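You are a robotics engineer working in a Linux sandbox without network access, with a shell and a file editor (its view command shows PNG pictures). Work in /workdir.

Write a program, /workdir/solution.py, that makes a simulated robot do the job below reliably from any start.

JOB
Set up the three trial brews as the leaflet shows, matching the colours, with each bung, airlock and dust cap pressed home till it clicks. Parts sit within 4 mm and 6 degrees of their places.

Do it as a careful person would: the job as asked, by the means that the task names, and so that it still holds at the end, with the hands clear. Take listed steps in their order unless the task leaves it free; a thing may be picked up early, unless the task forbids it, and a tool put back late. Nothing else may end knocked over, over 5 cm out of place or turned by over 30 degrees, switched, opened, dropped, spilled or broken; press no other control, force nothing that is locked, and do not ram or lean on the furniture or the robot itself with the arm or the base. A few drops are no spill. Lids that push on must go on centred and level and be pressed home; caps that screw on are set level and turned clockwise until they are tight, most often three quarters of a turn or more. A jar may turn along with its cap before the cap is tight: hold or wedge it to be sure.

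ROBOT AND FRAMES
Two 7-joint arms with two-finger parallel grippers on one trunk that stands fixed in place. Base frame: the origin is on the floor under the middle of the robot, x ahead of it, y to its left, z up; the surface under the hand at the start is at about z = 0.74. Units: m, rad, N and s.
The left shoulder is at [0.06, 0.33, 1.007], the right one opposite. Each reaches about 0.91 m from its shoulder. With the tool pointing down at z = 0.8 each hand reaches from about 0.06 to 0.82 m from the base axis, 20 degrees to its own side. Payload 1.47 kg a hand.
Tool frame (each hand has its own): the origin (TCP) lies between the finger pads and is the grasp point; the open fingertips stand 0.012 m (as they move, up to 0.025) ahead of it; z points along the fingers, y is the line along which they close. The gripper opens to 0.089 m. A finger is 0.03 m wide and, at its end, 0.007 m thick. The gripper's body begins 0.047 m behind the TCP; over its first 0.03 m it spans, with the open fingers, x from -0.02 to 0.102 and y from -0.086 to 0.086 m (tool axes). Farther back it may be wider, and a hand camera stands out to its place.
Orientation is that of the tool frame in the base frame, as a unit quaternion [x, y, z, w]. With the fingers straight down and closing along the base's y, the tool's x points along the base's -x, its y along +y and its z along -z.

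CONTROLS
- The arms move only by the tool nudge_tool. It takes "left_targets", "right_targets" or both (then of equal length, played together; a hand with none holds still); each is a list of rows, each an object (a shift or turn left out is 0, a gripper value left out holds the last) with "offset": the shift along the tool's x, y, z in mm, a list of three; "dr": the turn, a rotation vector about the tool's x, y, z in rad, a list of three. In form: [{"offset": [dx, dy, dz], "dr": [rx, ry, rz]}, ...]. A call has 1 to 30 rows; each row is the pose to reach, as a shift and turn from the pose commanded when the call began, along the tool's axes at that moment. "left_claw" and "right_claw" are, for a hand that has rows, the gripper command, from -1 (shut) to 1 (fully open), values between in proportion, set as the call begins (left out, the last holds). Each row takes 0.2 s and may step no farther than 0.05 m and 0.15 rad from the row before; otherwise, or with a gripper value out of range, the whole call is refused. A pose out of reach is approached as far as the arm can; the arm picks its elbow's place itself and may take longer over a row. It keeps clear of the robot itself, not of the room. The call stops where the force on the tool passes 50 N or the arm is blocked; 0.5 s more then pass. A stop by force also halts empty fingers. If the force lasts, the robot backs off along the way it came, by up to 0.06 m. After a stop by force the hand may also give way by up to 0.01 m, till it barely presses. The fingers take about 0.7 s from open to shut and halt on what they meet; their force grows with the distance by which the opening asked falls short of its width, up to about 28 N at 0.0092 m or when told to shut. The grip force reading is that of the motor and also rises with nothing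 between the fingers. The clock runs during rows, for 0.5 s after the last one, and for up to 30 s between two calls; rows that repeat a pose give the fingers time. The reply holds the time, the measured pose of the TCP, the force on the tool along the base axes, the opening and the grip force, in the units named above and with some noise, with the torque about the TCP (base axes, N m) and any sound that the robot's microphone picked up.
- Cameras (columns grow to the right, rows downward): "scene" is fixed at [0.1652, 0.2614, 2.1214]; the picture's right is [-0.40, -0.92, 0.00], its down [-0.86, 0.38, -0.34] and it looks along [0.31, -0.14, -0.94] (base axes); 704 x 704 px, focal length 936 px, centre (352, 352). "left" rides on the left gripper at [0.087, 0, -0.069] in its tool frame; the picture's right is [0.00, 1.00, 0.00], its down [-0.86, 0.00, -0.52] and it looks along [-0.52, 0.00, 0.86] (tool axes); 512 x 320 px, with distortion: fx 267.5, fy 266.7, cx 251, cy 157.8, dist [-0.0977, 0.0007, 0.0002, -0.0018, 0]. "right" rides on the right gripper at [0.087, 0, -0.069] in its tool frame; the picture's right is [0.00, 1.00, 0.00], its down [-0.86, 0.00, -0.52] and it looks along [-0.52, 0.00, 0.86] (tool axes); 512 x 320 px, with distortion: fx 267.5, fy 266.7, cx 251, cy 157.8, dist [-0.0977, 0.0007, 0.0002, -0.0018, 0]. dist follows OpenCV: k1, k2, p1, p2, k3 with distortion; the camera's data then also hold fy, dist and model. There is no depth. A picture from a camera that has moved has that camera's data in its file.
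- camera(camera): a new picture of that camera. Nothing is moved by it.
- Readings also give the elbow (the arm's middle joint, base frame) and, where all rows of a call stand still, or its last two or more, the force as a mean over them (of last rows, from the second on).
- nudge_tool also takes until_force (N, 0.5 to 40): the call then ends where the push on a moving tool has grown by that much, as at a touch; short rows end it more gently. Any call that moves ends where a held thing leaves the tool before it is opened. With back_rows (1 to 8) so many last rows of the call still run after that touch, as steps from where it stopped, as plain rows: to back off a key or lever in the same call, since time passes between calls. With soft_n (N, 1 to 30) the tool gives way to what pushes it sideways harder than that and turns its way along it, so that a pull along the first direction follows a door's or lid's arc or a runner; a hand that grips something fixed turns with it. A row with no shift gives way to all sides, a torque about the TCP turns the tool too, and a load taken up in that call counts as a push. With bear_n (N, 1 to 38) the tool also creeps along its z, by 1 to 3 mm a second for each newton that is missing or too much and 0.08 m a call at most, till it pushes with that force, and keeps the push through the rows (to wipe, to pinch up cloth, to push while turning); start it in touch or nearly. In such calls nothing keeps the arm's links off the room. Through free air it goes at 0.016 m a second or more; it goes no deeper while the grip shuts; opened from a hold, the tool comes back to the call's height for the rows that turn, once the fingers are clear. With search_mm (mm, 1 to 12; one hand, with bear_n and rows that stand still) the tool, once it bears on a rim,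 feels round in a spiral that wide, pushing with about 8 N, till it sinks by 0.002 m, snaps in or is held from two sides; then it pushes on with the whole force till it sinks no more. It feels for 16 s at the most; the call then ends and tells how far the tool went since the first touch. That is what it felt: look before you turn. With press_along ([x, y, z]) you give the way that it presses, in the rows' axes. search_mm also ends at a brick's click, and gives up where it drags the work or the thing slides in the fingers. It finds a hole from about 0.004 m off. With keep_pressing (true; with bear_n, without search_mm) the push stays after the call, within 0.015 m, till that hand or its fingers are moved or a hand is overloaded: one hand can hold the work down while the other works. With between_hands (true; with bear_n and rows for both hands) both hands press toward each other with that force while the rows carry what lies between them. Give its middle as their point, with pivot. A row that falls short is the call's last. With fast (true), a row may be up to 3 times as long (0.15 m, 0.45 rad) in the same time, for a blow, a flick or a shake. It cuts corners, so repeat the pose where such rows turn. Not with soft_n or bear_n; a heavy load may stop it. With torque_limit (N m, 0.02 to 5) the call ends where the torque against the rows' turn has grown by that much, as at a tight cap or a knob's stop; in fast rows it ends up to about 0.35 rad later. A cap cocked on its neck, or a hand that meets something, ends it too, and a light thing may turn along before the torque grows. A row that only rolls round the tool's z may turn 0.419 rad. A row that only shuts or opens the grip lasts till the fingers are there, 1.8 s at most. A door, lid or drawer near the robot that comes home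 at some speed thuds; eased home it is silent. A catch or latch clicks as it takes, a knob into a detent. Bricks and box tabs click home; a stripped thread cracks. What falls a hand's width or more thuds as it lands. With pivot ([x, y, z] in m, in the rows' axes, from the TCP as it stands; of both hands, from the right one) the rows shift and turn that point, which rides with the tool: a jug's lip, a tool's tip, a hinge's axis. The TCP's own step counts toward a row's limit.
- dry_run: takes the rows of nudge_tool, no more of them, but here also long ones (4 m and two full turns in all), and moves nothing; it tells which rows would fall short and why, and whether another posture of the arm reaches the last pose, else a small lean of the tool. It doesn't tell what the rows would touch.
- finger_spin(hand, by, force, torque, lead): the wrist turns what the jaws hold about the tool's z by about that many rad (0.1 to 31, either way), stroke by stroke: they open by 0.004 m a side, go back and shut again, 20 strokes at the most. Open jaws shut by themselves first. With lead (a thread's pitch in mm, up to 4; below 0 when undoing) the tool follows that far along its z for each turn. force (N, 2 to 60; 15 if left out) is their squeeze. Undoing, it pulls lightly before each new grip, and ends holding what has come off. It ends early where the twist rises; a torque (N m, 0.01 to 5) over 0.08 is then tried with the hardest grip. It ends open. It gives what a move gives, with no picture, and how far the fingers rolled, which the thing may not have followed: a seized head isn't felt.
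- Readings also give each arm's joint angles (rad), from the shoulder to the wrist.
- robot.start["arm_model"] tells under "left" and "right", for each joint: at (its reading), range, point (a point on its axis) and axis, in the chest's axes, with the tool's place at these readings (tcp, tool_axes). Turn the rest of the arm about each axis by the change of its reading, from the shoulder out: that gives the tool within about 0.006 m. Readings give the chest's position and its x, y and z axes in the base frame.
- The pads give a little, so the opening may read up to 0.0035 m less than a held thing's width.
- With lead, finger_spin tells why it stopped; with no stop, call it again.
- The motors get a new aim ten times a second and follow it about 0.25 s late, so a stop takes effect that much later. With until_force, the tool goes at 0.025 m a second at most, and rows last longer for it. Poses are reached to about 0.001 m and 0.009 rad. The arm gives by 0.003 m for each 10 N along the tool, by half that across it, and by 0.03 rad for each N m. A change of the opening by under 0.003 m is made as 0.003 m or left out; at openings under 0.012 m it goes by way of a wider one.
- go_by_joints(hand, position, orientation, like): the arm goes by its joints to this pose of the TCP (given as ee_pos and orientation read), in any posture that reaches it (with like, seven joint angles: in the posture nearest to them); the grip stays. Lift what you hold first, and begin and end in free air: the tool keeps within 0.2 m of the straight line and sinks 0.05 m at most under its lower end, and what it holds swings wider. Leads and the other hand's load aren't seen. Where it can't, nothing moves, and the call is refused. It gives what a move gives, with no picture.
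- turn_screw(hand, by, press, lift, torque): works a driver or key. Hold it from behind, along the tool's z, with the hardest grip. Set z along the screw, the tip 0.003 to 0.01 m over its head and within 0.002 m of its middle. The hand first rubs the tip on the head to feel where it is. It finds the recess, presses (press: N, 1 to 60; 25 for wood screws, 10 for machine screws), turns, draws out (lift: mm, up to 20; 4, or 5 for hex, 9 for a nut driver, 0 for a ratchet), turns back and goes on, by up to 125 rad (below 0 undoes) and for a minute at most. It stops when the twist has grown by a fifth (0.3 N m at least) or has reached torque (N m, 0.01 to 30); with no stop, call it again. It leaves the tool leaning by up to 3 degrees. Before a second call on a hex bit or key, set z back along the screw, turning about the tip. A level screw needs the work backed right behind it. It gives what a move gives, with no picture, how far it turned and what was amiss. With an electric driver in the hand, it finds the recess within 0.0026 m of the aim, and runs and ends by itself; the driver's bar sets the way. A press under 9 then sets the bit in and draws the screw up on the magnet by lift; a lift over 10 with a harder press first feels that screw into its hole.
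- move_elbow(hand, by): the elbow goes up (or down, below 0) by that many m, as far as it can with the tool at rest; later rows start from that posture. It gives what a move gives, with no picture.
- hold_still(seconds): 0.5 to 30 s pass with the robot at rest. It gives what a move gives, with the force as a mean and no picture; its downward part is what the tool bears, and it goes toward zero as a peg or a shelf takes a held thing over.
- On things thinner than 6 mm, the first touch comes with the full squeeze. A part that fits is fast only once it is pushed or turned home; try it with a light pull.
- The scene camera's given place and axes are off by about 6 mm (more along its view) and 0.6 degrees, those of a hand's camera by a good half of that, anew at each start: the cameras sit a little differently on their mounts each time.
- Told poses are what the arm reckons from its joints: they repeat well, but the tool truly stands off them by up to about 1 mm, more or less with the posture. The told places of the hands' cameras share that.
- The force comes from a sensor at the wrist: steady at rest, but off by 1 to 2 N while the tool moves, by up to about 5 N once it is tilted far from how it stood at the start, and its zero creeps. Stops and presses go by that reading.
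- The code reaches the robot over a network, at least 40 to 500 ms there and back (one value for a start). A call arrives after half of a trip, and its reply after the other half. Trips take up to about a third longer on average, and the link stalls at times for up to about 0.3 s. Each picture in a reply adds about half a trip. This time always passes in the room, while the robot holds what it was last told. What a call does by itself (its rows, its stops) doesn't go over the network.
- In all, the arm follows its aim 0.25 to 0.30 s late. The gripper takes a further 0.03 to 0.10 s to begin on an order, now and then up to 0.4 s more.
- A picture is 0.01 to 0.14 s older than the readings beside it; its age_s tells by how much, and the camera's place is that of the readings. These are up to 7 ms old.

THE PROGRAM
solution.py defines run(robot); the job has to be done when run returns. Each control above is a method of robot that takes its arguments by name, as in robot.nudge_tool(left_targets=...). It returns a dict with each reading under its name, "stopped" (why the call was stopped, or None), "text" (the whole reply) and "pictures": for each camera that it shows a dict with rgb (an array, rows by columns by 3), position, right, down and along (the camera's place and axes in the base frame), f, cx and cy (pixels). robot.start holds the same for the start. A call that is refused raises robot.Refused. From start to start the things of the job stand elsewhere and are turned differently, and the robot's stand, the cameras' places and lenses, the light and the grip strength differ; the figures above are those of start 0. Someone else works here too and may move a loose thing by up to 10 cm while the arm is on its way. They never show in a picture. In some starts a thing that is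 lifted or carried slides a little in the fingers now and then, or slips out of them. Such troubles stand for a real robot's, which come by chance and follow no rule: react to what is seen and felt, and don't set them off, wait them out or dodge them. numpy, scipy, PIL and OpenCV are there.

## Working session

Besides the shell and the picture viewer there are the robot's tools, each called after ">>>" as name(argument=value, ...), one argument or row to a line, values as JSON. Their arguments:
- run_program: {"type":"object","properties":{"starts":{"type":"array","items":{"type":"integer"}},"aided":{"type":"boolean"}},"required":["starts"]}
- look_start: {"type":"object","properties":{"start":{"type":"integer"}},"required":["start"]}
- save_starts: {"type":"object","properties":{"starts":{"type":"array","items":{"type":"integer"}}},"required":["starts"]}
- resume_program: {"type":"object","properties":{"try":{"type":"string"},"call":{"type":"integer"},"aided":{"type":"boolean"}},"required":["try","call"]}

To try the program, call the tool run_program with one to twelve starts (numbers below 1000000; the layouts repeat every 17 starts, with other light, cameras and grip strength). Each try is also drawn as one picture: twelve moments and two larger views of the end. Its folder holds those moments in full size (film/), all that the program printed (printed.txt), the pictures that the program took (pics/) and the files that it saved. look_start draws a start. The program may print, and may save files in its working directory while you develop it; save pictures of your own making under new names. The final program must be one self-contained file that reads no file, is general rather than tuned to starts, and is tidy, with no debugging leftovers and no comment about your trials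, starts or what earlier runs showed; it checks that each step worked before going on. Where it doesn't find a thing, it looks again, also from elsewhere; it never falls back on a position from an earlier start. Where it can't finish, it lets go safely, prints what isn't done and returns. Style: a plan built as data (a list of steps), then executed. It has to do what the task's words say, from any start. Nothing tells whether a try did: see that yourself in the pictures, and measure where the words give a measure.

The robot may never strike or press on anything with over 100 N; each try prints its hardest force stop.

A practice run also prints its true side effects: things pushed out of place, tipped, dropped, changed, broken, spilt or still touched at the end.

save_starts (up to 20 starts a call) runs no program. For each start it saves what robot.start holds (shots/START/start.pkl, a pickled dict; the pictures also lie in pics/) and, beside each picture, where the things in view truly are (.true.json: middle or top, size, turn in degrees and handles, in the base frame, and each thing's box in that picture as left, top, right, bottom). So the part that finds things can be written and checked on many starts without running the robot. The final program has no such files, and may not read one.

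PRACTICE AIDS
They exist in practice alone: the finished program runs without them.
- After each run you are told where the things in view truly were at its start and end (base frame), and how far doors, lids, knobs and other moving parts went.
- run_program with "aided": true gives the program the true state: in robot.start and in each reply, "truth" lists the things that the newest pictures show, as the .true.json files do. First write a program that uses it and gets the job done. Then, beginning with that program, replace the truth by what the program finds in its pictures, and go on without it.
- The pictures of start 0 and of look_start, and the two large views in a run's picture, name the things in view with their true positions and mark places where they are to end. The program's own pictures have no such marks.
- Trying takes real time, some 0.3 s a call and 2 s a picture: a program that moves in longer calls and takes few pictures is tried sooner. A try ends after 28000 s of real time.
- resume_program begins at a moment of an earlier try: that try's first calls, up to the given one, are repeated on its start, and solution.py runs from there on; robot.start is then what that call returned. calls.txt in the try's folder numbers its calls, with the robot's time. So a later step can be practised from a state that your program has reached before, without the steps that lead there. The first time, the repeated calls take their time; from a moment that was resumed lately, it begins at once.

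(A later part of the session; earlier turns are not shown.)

View /workdir/v/a.png

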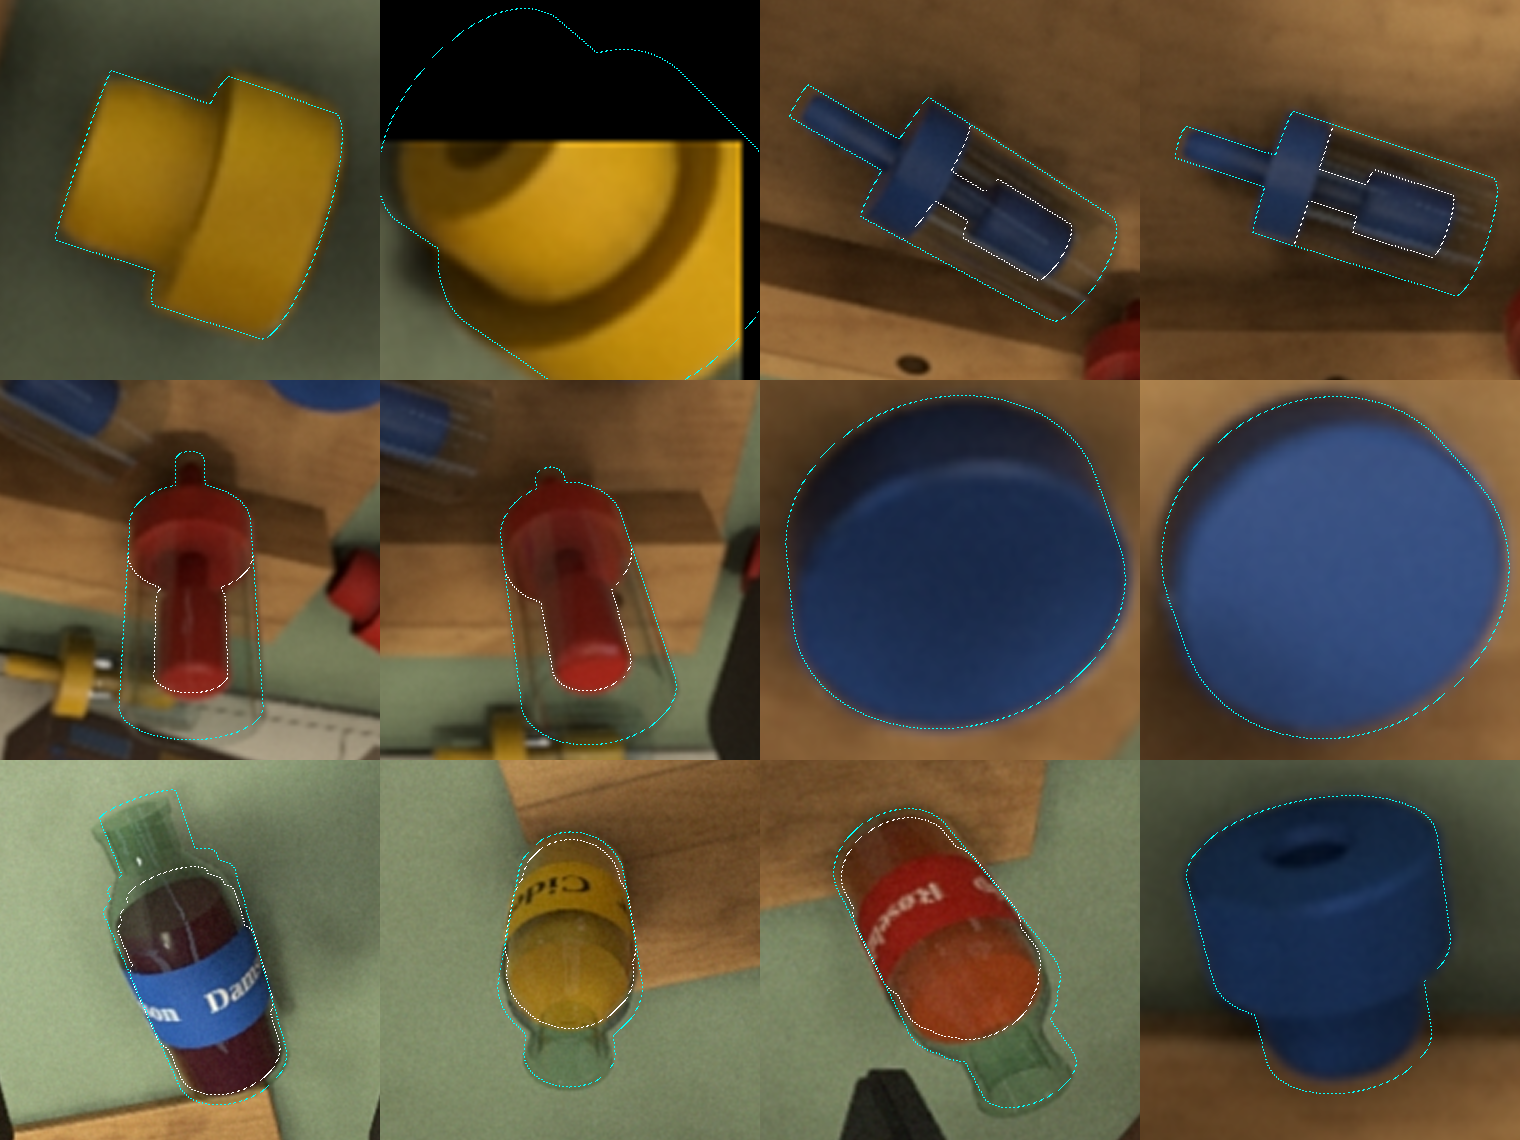

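```bash
cd /workdir && ls -la . src runs | head -100 && cat src/a_geom.py src/b_kinds.py src/c_kin.py
```

```text
.:
total 104
drwxr-xr-x  8 agent agent  4096 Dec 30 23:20 .
drwxr-xr-x 22 root  root   4096 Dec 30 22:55 ..
-rw-r--r--  1 agent agent  1565 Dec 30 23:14 cal.pkl
-rw-r--r--  1 agent agent  2754 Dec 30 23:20 data.py
-rw-r--r--  1 agent agent  1361 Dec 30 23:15 fing.py
-rw-r--r--  1 agent agent 31132 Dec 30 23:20 fits.pkl
-rw-r--r--  1 agent agent   636 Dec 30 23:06 mont.py
drwxr-xr-x  2 agent agent  4096 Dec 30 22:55 pics
-rw-r--r--  1 agent agent  1482 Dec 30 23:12 probe.py
drwxr-xr-x 16 agent agent  4096 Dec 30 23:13 runs
drwxr-xr-x 19 agent agent  4096 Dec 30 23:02 shots
-rw-r--r--  1 agent agent  9539 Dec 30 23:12 solution.py
drwxr-xr-x  2 agent agent  4096 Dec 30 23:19 src
drwxr-xr-x  3 agent agent  4096 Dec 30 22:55 start0
-rw-r--r--  1 agent agent   547 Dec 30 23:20 t.py
drwxr-xr-x  2 agent agent  4096 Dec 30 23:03 v

runs:
total 64
drwxr-xr-x 16 agent agent 4096 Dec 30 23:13 .
drwxr-xr-x  8 agent agent 4096 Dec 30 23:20 ..
drwxr-xr-x  3 agent agent 4096 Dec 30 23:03 002_start10
drwxr-xr-x  4 agent agent 4096 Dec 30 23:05 003_start0
drwxr-xr-x  4 agent agent 4096 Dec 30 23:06 004_start0
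drwxr-xr-x  4 agent agent 4096 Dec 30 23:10 005_start10
drwxr-xr-x  4 agent agent 4096 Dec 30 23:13 006_start0
drwxr-xr-x  4 agent agent 4096 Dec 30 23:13 006_start1
drwxr-xr-x  4 agent agent 4096 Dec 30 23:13 006_start11
drwxr-xr-x  4 agent agent 4096 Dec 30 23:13 006_start12
drwxr-xr-x  4 agent agent 4096 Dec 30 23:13 006_start14
drwxr-xr-x  4 agent agent 4096 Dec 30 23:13 006_start2
drwxr-xr-x  4 agent agent 4096 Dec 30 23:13 006_start3
drwxr-xr-x  4 agent agent 4096 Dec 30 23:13 006_start4
drwxr-xr-x  4 agent agent 4096 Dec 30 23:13 006_start6
drwxr-xr-x  4 agent agent 4096 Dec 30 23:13 006_start8

src:
total 48
drwxr-xr-x 2 agent agent 4096 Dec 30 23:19 .
drwxr-xr-x 8 agent agent 4096 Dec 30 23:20 ..
-rw-r--r-- 1 agent agent 2817 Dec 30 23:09 a_geom.py
-rw-r--r-- 1 agent agent 2089 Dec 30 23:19 b_kinds.py
-rw-r--r-- 1 agent agent 5240 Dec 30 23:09 c_kin.py
-rw-r--r-- 1 agent agent 8420 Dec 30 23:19 d_view.py
-rw-r--r-- 1 agent agent 9399 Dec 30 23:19 e_fit.py
import itertools
from dataclasses import dataclass, field

import cv2
import numpy as np
from scipy import ndimage
from scipy.optimize import least_squares
from scipy.spatial import cKDTree
from scipy.spatial.transform import Rotation

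# ----------------------------------------------------------------------------------------------
# Geometry
# ----------------------------------------------------------------------------------------------
UP = np.array([0.0, 0.0, 1.0])


def norm(v):
    return np.linalg.norm(v, axis=-1)


def unit(v):
    v = np.asarray(v, float)
    return v / np.maximum(norm(v), 1e-12)[..., None]


def turn(vector):
    """The matrix of a rotation vector."""
    return Rotation.from_rotvec(vector).as_matrix()


def turn_of(matrix):
    """The rotation vector of a matrix."""
    return Rotation.from_matrix(matrix).as_rotvec()


def angle_between(a, b):
    return np.arccos(np.clip(np.sum(unit(a) * unit(b), -1), -1, 1))


def heading(azimuth):
    azimuth = np.asarray(azimuth, float)
    return np.stack([np.cos(azimuth), np.sin(azimuth), np.zeros_like(azimuth)], -1)


def pose(rotation=np.eye(3), position=(0, 0, 0)):
    rotation, position = np.asarray(rotation, float), np.asarray(position, float)
    out = np.zeros(np.broadcast_shapes(rotation.shape[:-2], position.shape[:-1]) + (4, 4))
    out[..., :3, :3], out[..., :3, 3], out[..., 3, 3] = rotation, position, 1
    return out


def shifted(frame, by):
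    return pose(frame[..., :3, :3], frame[..., :3, 3] + by)


def apply(frame, points):
    """Points given in a frame (or in each of many frames), in the frame's parent."""
    if np.ndim(points) == 1:
        return frame[..., :3, :3] @ points + frame[..., :3, 3]
    return points @ np.swapaxes(frame[..., :3, :3], -1, -2) + frame[..., None, :3, 3]


def blend(start, end, share):
    """The pose part of the way along the straight line from one pose to another."""
    swing = turn_of(start[:3, :3].T @ end[:3, :3])
    return pose(start[:3, :3] @ turn(swing * share), start[:3, 3] + share * (end[:3, 3] - start[:3, 3]))


def frame_along(axis):
    """A rotation whose z is the axis; its x is level."""
    axis = unit(axis)
    side = np.cross(UP, axis) if abs(axis[2]) < 0.9999 else np.cross([0.0, 1.0, 0.0], axis)
    side = unit(side)
    return np.stack([side, np.cross(axis, side), axis], -1)


def leaning(azimuth, lean, side=1):
    """Tool axes that point down but lean towards an azimuth, with the jaws closing level.

    The camera is on the upper side for side 1 and on the lower side for side -1."""
    azimuth, lean, side = np.broadcast_arrays(azimuth, lean, side)
    z = heading(azimuth) * np.sin(lean)[..., None] - UP * np.cos(lean)[..., None]
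    y = -heading(azimuth + np.pi / 2) * side[..., None]
    return np.stack([np.cross(y, z), y, z], -1)


# ----------------------------------------------------------------------------------------------
# The things of the job. Round parts are stacks of cylinders (from, to, radius) above their foot.
# ----------------------------------------------------------------------------------------------
COLOURS = ("red", "yellow", "blue")
HANDS = ("left", "right")


@dataclass(frozen=True)
class Kind:
    name: str
    painted: tuple          # what shows in colour
    solid: tuple            # the outer shape
    grips: tuple = ()       # where the jaws may close
    sinks: float = 0.0      # how deep the foot goes into the part below

    @property
    def height(self):
        return self.solid[-1][1]

    @property
    def radius(self):
        return max(radius for _, _, radius in self.solid)


BOTTLE = Kind("bottle",
              painted=((0.004, 0.088, 0.0265), (0.032, 0.066, 0.0293), (0.088, 0.094, 0.023), (0.094, 0.100, 0.018)),
              solid=((0.0, 0.098, 0.029), (0.098, 0.106, 0.024), (0.106, 0.135, 0.016)))
BUNG = Kind("bung",
            painted=((0.0, 0.014, 0.011), (0.014, 0.028, 0.015)),
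            solid=((0.0, 0.014, 0.011), (0.014, 0.028, 0.015)))
AIRLOCK = Kind("airlock",
               painted=((0.0, 0.046, 0.004), (0.022, 0.032, 0.015), (0.044, 0.064, 0.008)),
               solid=((0.0, 0.022, 0.004), (0.022, 0.072, 0.015)))
CAP = Kind("dust cap",
           painted=((0.0, 0.013, 0.018),),
           solid=((0.0, 0.013, 0.018),))


@dataclass
class Part:
    kind: Kind
    colour: str
    middle: np.ndarray
    axis: np.ndarray        # from the foot to the top

    def at(self, height):
        return self.middle + self.axis * (height - self.kind.height / 2)

    def moved(self, frame):
        return Part(self.kind, self.colour, apply(frame, self.middle), frame[:3, :3] @ self.axis)

    def lowest(self):
        lean = np.sqrt(max(1 - self.axis[2] ** 2, 0))
        return min(self.at(end)[2] - radius * lean for *ends, radius in self.kind.solid for end in ends)

    def __str__(self):
        return f"{self.colour} {self.kind.name}"


# ----------------------------------------------------------------------------------------------
# Arm kinematics
# ----------------------------------------------------------------------------------------------
class Kinematics:
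    """Forward and inverse kinematics of one arm, for many postures at once."""

    MARGIN = 0.2                                                    # kept from the joint limits
    PULL = np.array([0.0, 0.0, 1.0, 0.0, 0.12, 0.0, 0.03])          # how much each joint prefers 0

    def __init__(self, model, chest):
        self.at = np.array(model["at"])
        self.low, self.high = np.array(model["range"]).T + [[self.MARGIN], [-self.MARGIN]]
        self.points = apply(chest, np.array(model["point"]))
        self.axes = unit(np.array(model["axis"]) @ chest[:3, :3].T)
        axes = Rotation.from_matrix(np.array(model["tool_axes"]).T).as_matrix()
        self.tool = chest @ pose(axes, model["tcp"])
        self.shoulder = self.points[0]
        self.cross = np.array([np.cross(np.eye(3), axis) for axis in self.axes])
        low, high = self.low.copy(), self.high.copy()
        low[[0, 2, 6]], high[[0, 2, 6]] = (-2.0, -0.7, 0), (2.0, 0.7, 0)
        postures = np.random.default_rng(0).uniform(low, high, (40000, 7))
        tools, points, _ = self.forward(postures)
        useful = (points[:, 3, 2] > self.shoulder[2]) & (tools[:, 0, 3] > 0.1) & (tools[:, 2, 2] < 0.4)
        self.seeds, self.seed_tools = postures[useful], tools[useful]
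        self.seed_tree = cKDTree(self._key(self.seed_tools))

    @staticmethod
    def _key(tools):
        return np.hstack([tools[:, :3, 3] - 0.2 * tools[:, :3, 2], 0.2 * tools[:, :3, 2]])

    def forward(self, postures):
        """Tool poses, and a point on each joint's axis with that axis."""
        change = np.atleast_2d(postures) - self.at
        count = len(change)
        rotation, shift = np.tile(np.eye(3), (count, 1, 1)), np.zeros((count, 3))
        points, axes = np.empty((count, 7, 3)), np.empty((count, 7, 3))
        sines, versines = np.sin(change)[..., None, None], 1 - np.cos(change)[..., None, None]
        for j, cross in enumerate(self.cross):
            points[:, j], axes[:, j] = rotation @ self.points[j] + shift, rotation @ self.axes[j]
            rotation = rotation @ (np.eye(3) + sines[:, j] * cross + versines[:, j] * (cross @ cross))
            shift = points[:, j] - rotation @ self.points[j]
        return pose(rotation, shift) @ self.tool, points, axes

    def follow(self, goals, postures, rounds=14, pull=0.0):
        """Postures near the given ones that reach the goals, and whether they do."""
        postures = np.array(postures, float)
        for left in range(rounds, -1, -1):
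            tools, points, axes = self.forward(postures)
            swing = Rotation.from_matrix(goals[:, :3, :3] @ np.swapaxes(tools[:, :3, :3], 1, 2)).as_rotvec()
            miss = np.hstack([goals[:, :3, 3] - tools[:, :3, 3], 0.25 * swing])
            if not left:
                return postures, norm(miss) < 0.001
            levers = np.cross(axes, tools[:, None, :3, 3] - points)
            jacobian = np.concatenate([levers, 0.25 * axes], 2)
            pressed = np.maximum(postures - self.high + 0.2, 0) + np.minimum(postures - self.low - 0.2, 0)
            wish = -(pull * self.PULL * postures + pressed) * (left > 4)
            miss = miss - np.einsum("nji,nj->ni", jacobian, wish)
            gram = np.swapaxes(jacobian, 1, 2) @ jacobian + 2e-4 * np.eye(6)
            step = wish + (jacobian @ np.linalg.solve(gram, miss[..., None]))[..., 0]
            step *= np.minimum(1, 0.6 / np.maximum(np.abs(step).max(1, keepdims=True), 1e-9))
            postures = np.clip(postures + step, self.low, self.high)

    def strain(self, postures):
        """How awkward postures are: twisted, near a limit, stretched or with a straight wrist."""
        _, points, axes = self.forward(postures)
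        room = np.minimum(postures - self.low, self.high - postures)
        stretch = norm(points[:, 4] - self.shoulder)
        straight = np.abs(np.sum(axes[:, 4] * axes[:, 6], 1))
        return (0.5 * (self.PULL * postures ** 2).sum(1) + 2 * np.maximum(0.4 - room, 0).sum(1)
                + 30 * np.maximum(stretch - 0.605, 0) + 15 * np.maximum(straight - 0.95, 0)
                + 10 * np.maximum(self.shoulder[2] + 0.03 - points[:, 3, 2], 0))

    def solve(self, goals, tries=3):
        """For each goal: the least awkward posture and its strain, infinite if there is none."""
        _, nearest = self.seed_tree.query(self._key(goals), tries)
        nearest, many = nearest.ravel(), np.repeat(goals, tries, 0)
        seeds, tools = self.seeds[nearest], self.seed_tools[nearest]
        sense = np.sign(self.axes[6] @ self.tool[:3, 2])
        seeds[:, 6] = sense * np.arctan2(np.sum(many[:, :3, 0] * tools[:, :3, 1], 1),
                                         np.sum(many[:, :3, 0] * tools[:, :3, 0], 1))
        postures, reached = self.follow(many, seeds, pull=0.7)
        strain = np.where(reached, self.strain(postures), np.inf).reshape(-1, tries)
        rows, best = np.arange(len(goals)), strain.argmin(1)
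        return postures.reshape(-1, tries, 7)[rows, best], strain[rows, best]
```

```bash
cd /workdir && cat src/d_view.py src/e_fit.py && cat data.py && cat probe.py && cat mont.py
```

```text
# ----------------------------------------------------------------------------------------------
# Hand cameras
# ----------------------------------------------------------------------------------------------
class Camera:
    """The lens of a hand camera, and how far it truly sits from its told place."""

    def __init__(self, picture, tool):
        self.focal = np.array([picture["f"], picture.get("fy", picture["f"])])
        self.middle = np.array([picture["cx"], picture["cy"]])
        self.dist = np.array(picture.get("dist", np.zeros(5)), float)
        self.shape = picture["rgb"].shape[:2]
        self.on_tool = np.linalg.inv(tool) @ self.told(picture)
        self.error = np.zeros(6)
        self.table_colour = np.array([125.0, 133.0, 100.0])
        self.grid = self.sight(np.indices(self.shape)[::-1].reshape(2, -1).T).reshape(*self.shape, 3)

    @staticmethod
    def told(picture):
        axes = np.array([picture["right"], picture["down"], picture["along"]]).T
        return pose(Rotation.from_matrix(axes).as_matrix(), picture["position"])

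    def correction(self):
        return pose(turn(self.error[3:]), self.error[:3])

    def sight(self, pixels):
        """The directions of pixels, in the camera's frame."""
        matrix = np.array([[self.focal[0], 0, self.middle[0]], [0, self.focal[1], self.middle[1]], [0, 0, 1]])
        flat = cv2.undistortPointsIter(np.array(pixels, float).reshape(-1, 1, 2), matrix, self.dist, None, None,
                                       (cv2.TERM_CRITERIA_COUNT, 20, 0))[:, 0]
        return unit(np.c_[flat, np.ones(len(flat))])

    def pixels(self, points):
        """The pixels of points in the camera's frame; far off the picture where they are out of view."""
        depth = np.maximum(points[..., 2], 1e-6)
        x, y = points[..., 0] / depth, points[..., 1] / depth
        r2 = np.minimum(x * x + y * y, 2.2)
        k1, k2, p1, p2, k3 = self.dist
        radial = 1 + r2 * (k1 + r2 * (k2 + r2 * k3))
        x, y = np.clip(x, -3, 3), np.clip(y, -3, 3)
        bent = np.stack([x * radial + 2 * p1 * x * y + p2 * (r2 + 2 * x * x),
                         y * radial + p1 * (r2 + 2 * y * y) + 2 * p2 * x * y], -1)
        return bent * self.focal + self.middle


def sample(image, pixels):
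    """Interpolated values of a picture; zero outside it."""
    flat = pixels.reshape(-1, 2).astype(np.float32)
    rows = np.vstack([flat, np.zeros((-len(flat) % 1024, 2), np.float32)]).reshape(-1, 1024, 2)
    if not len(flat):
        return np.zeros(pixels.shape[:-1] + image.shape[2:], np.float32)
    values = cv2.remap(image, rows, None, cv2.INTER_LINEAR).reshape(-1, *image.shape[2:])
    return values[:len(flat)].reshape(pixels.shape[:-1] + image.shape[2:])


def ramp(values, zero, one):
    return np.clip((values - zero) / (one - zero), 0, 1)


def box_corners(low, high):
    return np.array(list(itertools.product(*zip(low, high))), float)


def fingertip(gap):
    """How far the fingertips stand ahead of the TCP at an opening."""
    return np.sqrt(0.055 ** 2 - (gap / 2 - 0.009) ** 2) - 0.0299


def finger_boxes(gap):
    """Both fingers as boxes (low corner, high corner) in the tool frame: ends, shanks and links."""
    tip, face = fingertip(gap), gap / 2
    one = [((-0.016, face, tip - 0.016), (0.016, face + 0.007, tip)),
           ((-0.016, face, tip - 0.042), (0.016, face + 0.012, tip - 0.016)),
           ((-0.015, face, tip - 0.060), (0.015, face + 0.026, tip - 0.042)),
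           ((-0.009, face + 0.015, tip - 0.085), (0.009, face + 0.043, tip - 0.056))]
    return one + [((a[0], -b[1], a[2]), (b[0], -a[1], b[2])) for a, b in one]


class View:
    """One picture of a hand camera."""

    def __init__(self, camera, picture, tool, gap):
        self.camera, self.tool, self.gap = camera, tool, gap
        self.told = Camera.told(picture)
        self.raw = picture["rgb"]
        self.settle()

    def settle(self):
        """Takes up the camera's correction, and marks what the fingers leave open to view."""
        self.frame = self.told @ self.camera.correction()
        self.eye = self.frame[:3, 3]
        hidden = np.zeros(self.camera.shape, np.uint8)
        for low, high in finger_boxes(self.gap):
            if high[2] > -0.04:
                corners = box_corners(np.maximum(low, [-1, -1, -0.05]), high)
                outline = cv2.convexHull(self.project(apply(self.tool, corners)).round().astype(np.int32))
                cv2.fillConvexPoly(hidden, outline, 1)
        self.fingers = hidden
        self.open = 1 - cv2.dilate(hidden, np.ones((7, 7), np.uint8)).astype(np.float32)

    def paint(self):
        """Maps from 0 to 1 of the colours that matter, with the light's cast and brightness taken out."""
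        self.rgb = cv2.GaussianBlur(self.raw.astype(np.float32), (0, 0), 0.6)
        self.rgb *= np.array([0.9, 1.0, 0.72], np.float32) / self.camera.table_colour.astype(np.float32)
        light = self.rgb.sum(2)
        r, g, b = np.moveaxis((self.rgb + 0.02) / (light[..., None] + 0.06), 2, 0)
        lit = ramp(light, 0.3, 0.55)
        maps = {"red": ramp(r - g, 0.19, 0.35) * lit,
                "yellow": ramp(g - b, 0.16, 0.27) * ramp(r - g, -0.04, 0.04) * lit,
                "blue": ramp(b - r, -0.06, 0.16) * ramp(light, 0.2, 0.4),
                "glass": ramp(g - r, 0.045, 0.085),
                "green": ramp(r - g, 0.03, 0.0) * ramp(g - b, 0.05, 0.08) * lit,
                "white": ramp(np.abs(r - g - 0.03), 0.05, 0.035) * ramp(g - b, 0.08, 0.06) * ramp(light, 1.6, 2.2)}
        plum = ramp(b - g, -0.06, -0.02) * ramp(r - g, 0.04, 0.1) * ramp(light, 1.6, 1.2) * ramp(light, 0.2, 0.35)
        brown = ramp(r - g, 0.04, 0.09) * ramp(g - b, 0.02, 0.05) * (1 - maps["red"]) * (1 - maps["yellow"])
        maps["wood"] = brown * ramp(light, 1.5, 2.0) * ramp(g - b, 0.08, 0.11)
        maps["dark wood"] = brown - maps["wood"]
        maps["red bottle"] = ramp(r - g, 0.17, 0.29) * ramp(light, 0.7, 1.0)
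        maps["yellow bottle"] = maps["yellow"]
        maps["blue bottle"] = np.maximum(maps["blue"], plum)
        self.maps = {name: values.astype(np.float16) for name, values in maps.items()}

    def map(self, name):
        return self.maps[name].astype(np.float32)

    def project(self, points):
        return self.camera.pixels((points - self.eye) @ self.frame[:3, :3])

    def rays(self, pixels):
        return self.camera.sight(pixels) @ self.frame[:3, :3].T


def matched_rays(views):
    """Features seen in two views, as (first view, second view, directions in each)."""
    sift, matcher, found = cv2.SIFT_create(900, contrastThreshold=0.012), cv2.BFMatcher(), []
    for view in views:
        grey = cv2.cvtColor(view.raw, cv2.COLOR_RGB2GRAY)
        grey = cv2.convertScaleAbs(cv2.GaussianBlur(grey, (0, 0), 0.5), alpha=120 / max(np.median(grey), 20))
        clear = cv2.erode(view.open.astype(np.uint8), np.ones((21, 21), np.uint8))
        keys, described = sift.detectAndCompute(grey, clear)
        pixels = np.array([key.pt for key in keys]).reshape(-1, 2) - 0.25
        found.append((pixels, described))
    pairs = []
    for i, j in itertools.combinations(range(len(views)), 2):
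        if min(len(found[i][0]), len(found[j][0])) < 2 or norm(views[i].eye - views[j].eye) < 0.03:
            continue
        good = [(a.queryIdx, a.trainIdx) for a, b in matcher.knnMatch(found[i][1], found[j][1], k=2)
                if a.distance < 0.78 * b.distance]
        if not good:
            continue
        one, two = (views[k].camera.sight(found[k][0][index]) for k, index in zip((i, j), np.array(good).T))
        points, miss = meeting(views[i].frame, one, views[j].frame, two)
        near = (np.abs(miss) < 0.04) & (points[:, 2] > 0.6) & (points[:, 2] < 1.05) & (norm(points[:, :2]) < 1.3)
        if near.sum() >= 4:
            pairs.append((i, j, one[near], two[near]))
    return pairs


def meeting(frame_one, one, frame_two, two):
    """Where pairs of rays meet, and by what angle they miss each other."""
    one, two = one @ frame_one[:3, :3].T, two @ frame_two[:3, :3].T
    base = frame_two[:3, 3] - frame_one[:3, 3]
    across = np.cross(one, two)
    reach = np.sum(np.cross(base, two) * across, 1) / np.maximum(np.sum(across * across, 1), 1e-9)
    miss = across @ base / np.sqrt(norm(np.cross(base, one)) ** 2 + norm(np.cross(base, two)) ** 2)
    return frame_one[:3, 3] + one * reach[:, None], miss


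# ----------------------------------------------------------------------------------------------
# Fitting round parts to pictures
# ----------------------------------------------------------------------------------------------
def outline_distance(eyes, rays, feet, axes, cylinders):
    """How far rays pass outside the outline of a round part (below 0: inside), for each of many poses."""
    feet, axes = np.atleast_2d(feet), np.atleast_2d(axes)
    moments = np.cross(eyes, rays)
    cosine = axes @ rays.T
    sine = np.sqrt(np.maximum(1 - cosine ** 2, 1e-8))
    across = np.abs(axes @ moments.T - np.cross(axes, feet) @ rays.T) / sine
    foot_on_rays = np.cross(rays, moments)
    along = (axes @ foot_on_rays.T - np.sum(axes * feet, 1)[:, None] + cosine * (feet @ rays.T)) / sine
    nearest = np.inf
    for low, high, radius in cylinders:
        beyond = np.abs(along - (low + high) / 2 * sine) - (high - low) / 2 * sine
        thin = np.maximum(radius * np.abs(cosine), 1e-4)
        u, v = np.maximum(beyond, 1e-7) / thin, across / radius
        level = np.sqrt(u * u + v * v)
        rim = level * (level - 1) / np.sqrt((u / thin) ** 2 + (v / radius) ** 2)
        end = np.where(beyond > 0, rim, beyond - thin * np.sqrt(np.maximum(1 - v * v, 0)))
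        nearest = np.minimum(nearest, np.maximum(end, across - radius))
    return nearest


def shade(part):
    """The name of the map in which a part shows."""
    return part.colour + " bottle" if part.kind.name == BOTTLE.name else part.colour


def window(view, point, radius):
    """The rows and columns of a view round a point."""
    middle = view.project(point)
    half = 1.25 * radius * view.camera.focal[0] / max((point - view.eye) @ view.frame[:3, 2], 0.04)
    low = np.clip(middle - half, 0, view.camera.shape[::-1]).astype(int)
    high = np.clip(middle + half + 1, 0, view.camera.shape[::-1]).astype(int)
    return slice(low[1], high[1]), slice(low[0], high[0])


def reach_of(kind):
    return np.hypot(kind.height / 2, kind.radius)


def drawn(view, part, cylinders, margin=0.008):
    """A window round a part, and the distance of its pixels from the part's outline."""
    where = window(view, part.middle, reach_of(part.kind) + margin)
    rays = view.camera.grid[where] @ view.frame[:3, :3].T
    distance = outline_distance(view.eye, rays.reshape(-1, 3), part.at(0), part.axis, cylinders)
    return where, distance.reshape(rays.shape[:2])


def likeness(views, part):
    """For each view: how well the part's colour fills its outline and stops there, and the share in view."""
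    scores = []
    for view in views:
        where, distance = drawn(view, part, part.kind.painted)
        seen, colour, inside = view.open[where], view.maps[shade(part)][where].astype(float), distance < 0
        both = np.sum(seen * inside * colour)
        either = np.sum(seen * inside) + np.sum(seen * colour * (distance >= 0) * (distance < 0.005))
        pixel = view.project(part.middle)
        framed = np.all((pixel > 0) & (pixel < view.camera.shape[::-1]))
        scores.append((both / max(either, 1), framed * np.sum(seen * inside) / max(inside.sum(), 1)))
    return np.array(scores).reshape(-1, 2).T


def overall_likeness(views, part):
    """The likeness over the views that show the part, of which some may be blocked."""
    scores, shares = likeness(views, part)
    scores = np.sort(scores[shares > 0.5])[::-1]
    return scores[:max(2, round(0.75 * len(scores)))].mean() if len(scores) else 0.0


def outline_edges(view, part, cylinders, search):
    """Rays through the colour's edges that lie within some distance of the part's outline."""
    where, distance = drawn(view, part, cylinders)
    if min(distance.shape) < 3:
        return np.zeros((0, 3))
    slope = np.stack(np.gradient(distance)[::-1], -1)
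    steep = np.maximum(norm(slope), 1e-9)
    on = (np.abs(distance) < 0.5 * steep) & (steep < 2 * np.median(steep))
    normals = unit(slope[on])
    pixels = np.argwhere(on)[:, ::-1] + (where[1].start, where[0].start) - normals * (distance / steep)[on, None]
    span = np.clip(search * view.camera.focal[0] / norm(part.middle - view.eye), 2.0, 16.0)
    steps = np.arange(-round(span) - 3, round(span) + 3.1, 0.5)
    lines = pixels[:, None] + steps[:, None] * normals[:, None]
    if not len(lines):
        return np.zeros((0, 3))
    colour = sample(view.map(shade(part)), lines)
    fall = -ndimage.gaussian_filter1d(colour, 2.0, axis=1, order=1, mode="nearest")
    fall *= ndimage.minimum_filter1d(sample(view.open, lines), 7, axis=1) > 0.9
    rows, peak = np.arange(len(lines)), (fall * np.exp(-0.5 * (steps / span) ** 2))[:, 5:-5].argmax(1) + 5
    found = colour[rows, peak - 5] - colour[rows, peak + 5] > 0.4
    found &= fall[rows, peak] > 0.04
    change = norm(ndimage.gaussian_filter1d(sample(view.rgb, lines), 1.2, axis=1, order=1, mode="nearest"))
    near = peak[:, None] + np.arange(-4, 5)
    weight = (change[rows[:, None], near] * np.maximum(fall[rows[:, None], near], 0) ** EDGE) ** 3 + 1e-18
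    offset = np.sum(weight * steps[near], 1) / weight.sum(1)
    edges = (pixels + offset[:, None] * normals)[found]
    return view.rays(edges) if len(edges) else np.zeros((0, 3))
EDGE=0.5

def refine(views, part, search=0.005, loose=(0.02, 0.02, 0.02), tilt=1.0):
    """Moves a part onto the edges in the views. loose and tilt tell how far off it may be, in m and rad."""
    sideways = frame_along(part.axis)[:, :2]
    doubt = np.r_[loose, tilt, tilt]

    def placed(change):
        return part.middle + change[..., :3], unit(part.axis + change[..., 3:] @ sideways.T)

    change = np.zeros(5)
    for reach in (search, search * 0.6, 0.002, 0.001):
        now = Part(part.kind, part.colour, *placed(change))
        edges = [outline_edges(view, now, part.kind.painted, reach) for view in views]
        rays = np.concatenate(edges)
        if len(rays) < 12:
            break
        eyes = np.concatenate([np.tile(view.eye, (len(found), 1)) for view, found in zip(views, edges)])
        noise = 0.0001 + 0.002 * norm(eyes - now.middle)
        for _ in range(4):
            middles, axes = placed(change + np.vstack([np.zeros(5), 1e-5 * np.eye(5)]))
            miss = outline_distance(eyes, rays, middles - axes * part.kind.height / 2, axes, part.kind.painted) / noise
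            slopes = np.clip((miss[1:] - miss[0]).T / 1e-5, -2 / noise[:, None], 2 / noise[:, None])
            weight = 0.1 / (1 + (miss[0] / np.maximum(1.2, 0.5 * reach / noise)) ** 2) ** 2
            change = change - np.linalg.solve(slopes.T @ (weight[:, None] * slopes) + np.diag(doubt ** -2.0),
                                              slopes.T @ (weight * miss[0]) + change / doubt ** 2)
    return Part(part.kind, part.colour, *placed(change))


def directions(count):
    """Directions spread over the sphere, with those of standing and lying parts among them."""
    found = [UP, -UP]
    for lean in np.radians(np.arange(22.5, 180, 22.5)):
        steps = max(4, round(count * np.sin(lean)))
        found += list(heading(np.arange(steps) * 2 * np.pi / steps) * np.sin(lean) + UP * np.cos(lean))
    return np.array(found)


def guesses(views, kind, colour, point, count=4):
    """The likeliest poses of a part whose colour shows at a point."""
    name, size = shade(Part(kind, colour, point, UP)), reach_of(kind)
    eyes, rays, worth = [], [], []
    for view in views:
        where = window(view, point, 1.3 * size)
        stride = max(1, round((where[1].stop - where[1].start) / 26))
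        where = tuple(slice(span.start, span.stop, stride) for span in where)
        seen = view.open[where] > 0
        if seen.sum() > 60:
            rays.append(view.camera.grid[where][seen] @ view.frame[:3, :3].T)
            eyes.append(np.tile(view.eye, (seen.sum(), 1)))
            patch = (stride * norm(point - view.eye)) ** 2
            worth.append((view.maps[name][where][seen] - 0.4) * patch)
    if not rays:
        return []
    eyes, rays, worth = np.concatenate(eyes) - point, np.concatenate(rays), np.concatenate(worth)
    heights = {BOTTLE: (0.04, 0.052, 0.064), BUNG: (0.017,), AIRLOCK: (0.027, 0.036, 0.045, 0.054), CAP: (0.0065,)}[kind]
    axes = np.tile(directions(18), (len(heights), 1))
    feet = -axes * np.repeat(heights, len(axes) // len(heights))[:, None]
    single = [np.float32(values) for values in (eyes, rays, feet, axes)]
    scores = ramp(outline_distance(*single, kind.painted), 0.002, -0.002) @ worth
    chosen = []
    for index in np.argsort(-scores):
        if all(axes[index] @ axes[other] < 0.75 for other in chosen):
            chosen.append(index)
        if len(chosen) == count:
            break
    return [Part(kind, colour, point + feet[i] + axes[i] * kind.height / 2, axes[i]) for i in chosen]


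def seen_at(views, name, points):
    """For each view and point: the value of a map there, and whether the point is in view."""
    pixels = [view.project(points) for view in views]
    return (np.array([sample(view.map(name), at) for view, at in zip(views, pixels)]),
            np.array([sample(view.open, at) for view, at in zip(views, pixels)]) > 0.9)


def showing(views, point, most=6):
    """The nearest views that have a point in sight."""
    found = [view for view in views if sample(view.open, view.project(point)[None])[0] > 0.9]
    return sorted(found, key=lambda view: norm(view.eye - point))[:most]


import pickle,glob,sys,time
from mont import mont
for f in sorted(glob.glob('src/*.py')): exec(compile(open(f).read(),f,'exec'))
np.set_printoptions(suppress=True,linewidth=200,precision=4)
def load(d):
    log=pickle.load(open(d+'/log.pkl','rb'));cams={};views=[];truth={}
    for e in log:
        h=e['hand'];r=e['read'];T=pose(Rotation.from_quat(r[h+'_orientation']).as_matrix(),r[h+'_ee_pos'])
        if h not in cams: cams[h]=Camera(e['pic'],T)
        v=View(cams[h],e['pic'],T,r[h+'_finger_gap']);v.hand=h;views.append(v)
        for t in (e.get('truth') or []): truth[(t['name'],tuple(t['centre']))]=t
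    for h,c in cams.items():
        M=np.array([np.linalg.inv(v.tool)@v.told for v in views if v.hand==h])
        c.on_tool=pose(Rotation.from_matrix(M[:,:3,:3]).mean().as_matrix(),M[:,:3,3].mean(0))
    for v in views: v.tool=v.told@np.linalg.inv(v.camera.on_tool)
    return cams,views,list(truth.values())
RUNS=[f'runs/006_start{s}' for s in (0,1,2,3,4,6,8,11,12,14)]
def calib(d,cams,views):
    x=pickle.load(open('cal.pkl','rb'))[d]
    for k,c in enumerate(cams.values()): c.error=x[6*k:6*k+6].copy()
    for v in views: v.settle()
def paint(cams,views):
    for h,c in cams.items():
        px=np.concatenate([w.raw[w.open>0][::7] for w in views if w.hand==h]).astype(float)
        g=(px[:,1]>px[:,0]*0.95)&(px[:,1]>px[:,2]*1.15)&(px[:,1]>60);c.table_colour=np.median(px[g],0)
    for v in views: v.paint()
def ready(d):
    cams,views,truth=load(d);calib(d,cams,views);paint(cams,views);return cams,views,truth
KN={'trial bottle':BOTTLE,'bored bung':BUNG,'airlock':AIRLOCK,'dust cap':CAP}
def overlay(v,parts,centre,r,size=300,solid=False):
    p=v.project(centre);half=r*267/norm(centre-v.eye);S=size/2/half
    M=np.array([[S,0,size/2-S*p[0]],[0,S,size/2-S*p[1]]]);im=cv2.warpAffine(v.raw[...,::-1].copy(),M,(size,size),flags=cv2.INTER_CUBIC)
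    g=(np.indices((size,size))[::-1].reshape(2,-1).T-M[:,2])/S;rays=v.rays(g)
    for pt in parts:
        for cyl,col in ((pt.kind.painted,(255,255,255)),(pt.kind.solid,(255,255,0)))[:1+solid]:
            m=(outline_distance(v.eye,rays,pt.at(0),pt.axis,cyl).reshape(size,size)<0).astype('u1')
            e=(m-cv2.erode(m,np.ones((3,3))))>0;e&=(np.indices(e.shape).sum(0)%4<2);im[e]=col
    return im
def close0():
    cams,views,truth=load(RUNS[0]);calib(RUNS[0],cams,views)
    extra=[]
    for c in pickle.load(open('runs/004_start0/log.pkl','rb')):
        (h,p),=c['pictures'].items();v=View(cams[h],p,Camera.told(p)@np.linalg.inv(cams[h].on_tool),.0888);v.hand=h;extra.append(v)
    paint(cams,views+extra);return cams,views,extra,truth
def fits(d):
    K={k.name:k for k in KN.values()}
    return [(Part(K[n],c,m,a),t) for n,c,m,a,t in pickle.load(open('fits.pkl','rb'))[d]]
import pickle
def run(robot):
    st=robot.start
    chest=pose(np.array(st['chest axes']).T,st['chest position'])
    K={h:Kinematics(st['arm_model'][h],chest) for h in ('left','right')}
    log=[dict(hand=h,pic=st['pictures'][h],read={k:v for k,v in st.items() if k!='pictures'}) for h in K]
    out=open('out.txt','w')
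    def go(h,T):
        q,s=K[h].solve(T[None],6)
        try:
            r=robot.go_by_joints(hand=h,position=T[:3,3].tolist(),orientation=Rotation.from_matrix(T[:3,:3]).as_quat().tolist(),like=q[0].tolist())
        except robot.Refused as e:
            print('refused',e,q,s,file=out); return
        print(h,T[:3,3].round(3),s.round(2),q[0].round(2),(np.array(r[h+'_joint angles'])-q[0]).round(2),r['clock'],(K[h].forward(r[h+'_joint angles'])[0][0,:3,3]-r[h+'_ee_pos']).round(4),file=out)
        return r
    def look(h,cam,az,lean,side=1):
        R=leaning(np.radians(az),np.radians(lean),side)
        r=go(h,pose(R,np.array(cam)-R@[0.087,0,-0.069]))
        if r:
            c=robot.camera(camera=h); log.append(dict(hand=h,pic=c['pictures'][h],read=r,truth=c.get('truth')))
    V=[(.44,-.13,-30,50),(.43,-.34,30,50),(.62,-.24,0,40),(.64,-.32,60,5),(.70,-.45,-60,5)]
    go('left',pose(leaning(0.,0.),[0.30,0.33,1.12]))
    for x,y,az,lean in V: look('right',(x,y,1.16),az,lean)
    go('right',pose(leaning(0.,0.),[0.30,-0.33,1.12]))
    for x,y,az,lean in V: look('left',(x,-y,1.16),-az,lean)
    pickle.dump(log,open('log.pkl','wb'))
SIDE=True
import cv2,numpy as np,sys
def mont(ims,cols,out,scale=1):
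    ims=[cv2.imread(i) if isinstance(i,str) else i for i in ims]
    h=max(i.shape[0] for i in ims);w=max(i.shape[1] for i in ims)
    ims=[cv2.copyMakeBorder(i,0,h-i.shape[0],0,w-i.shape[1],0) for i in ims]
    while len(ims)%cols: ims.append(np.zeros_like(ims[0]))
    m=np.vstack([np.hstack(ims[i:i+cols]) for i in range(0,len(ims),cols)])
    if scale!=1: m=cv2.resize(m,None,fx=scale,fy=scale,interpolation=cv2.INTER_CUBIC if scale>1 else cv2.INTER_AREA)
    cv2.imwrite(out,m)
if __name__=='__main__':
    mont(sys.argv[3:],int(sys.argv[1]),'v/a.png',float(sys.argv[2]))
```

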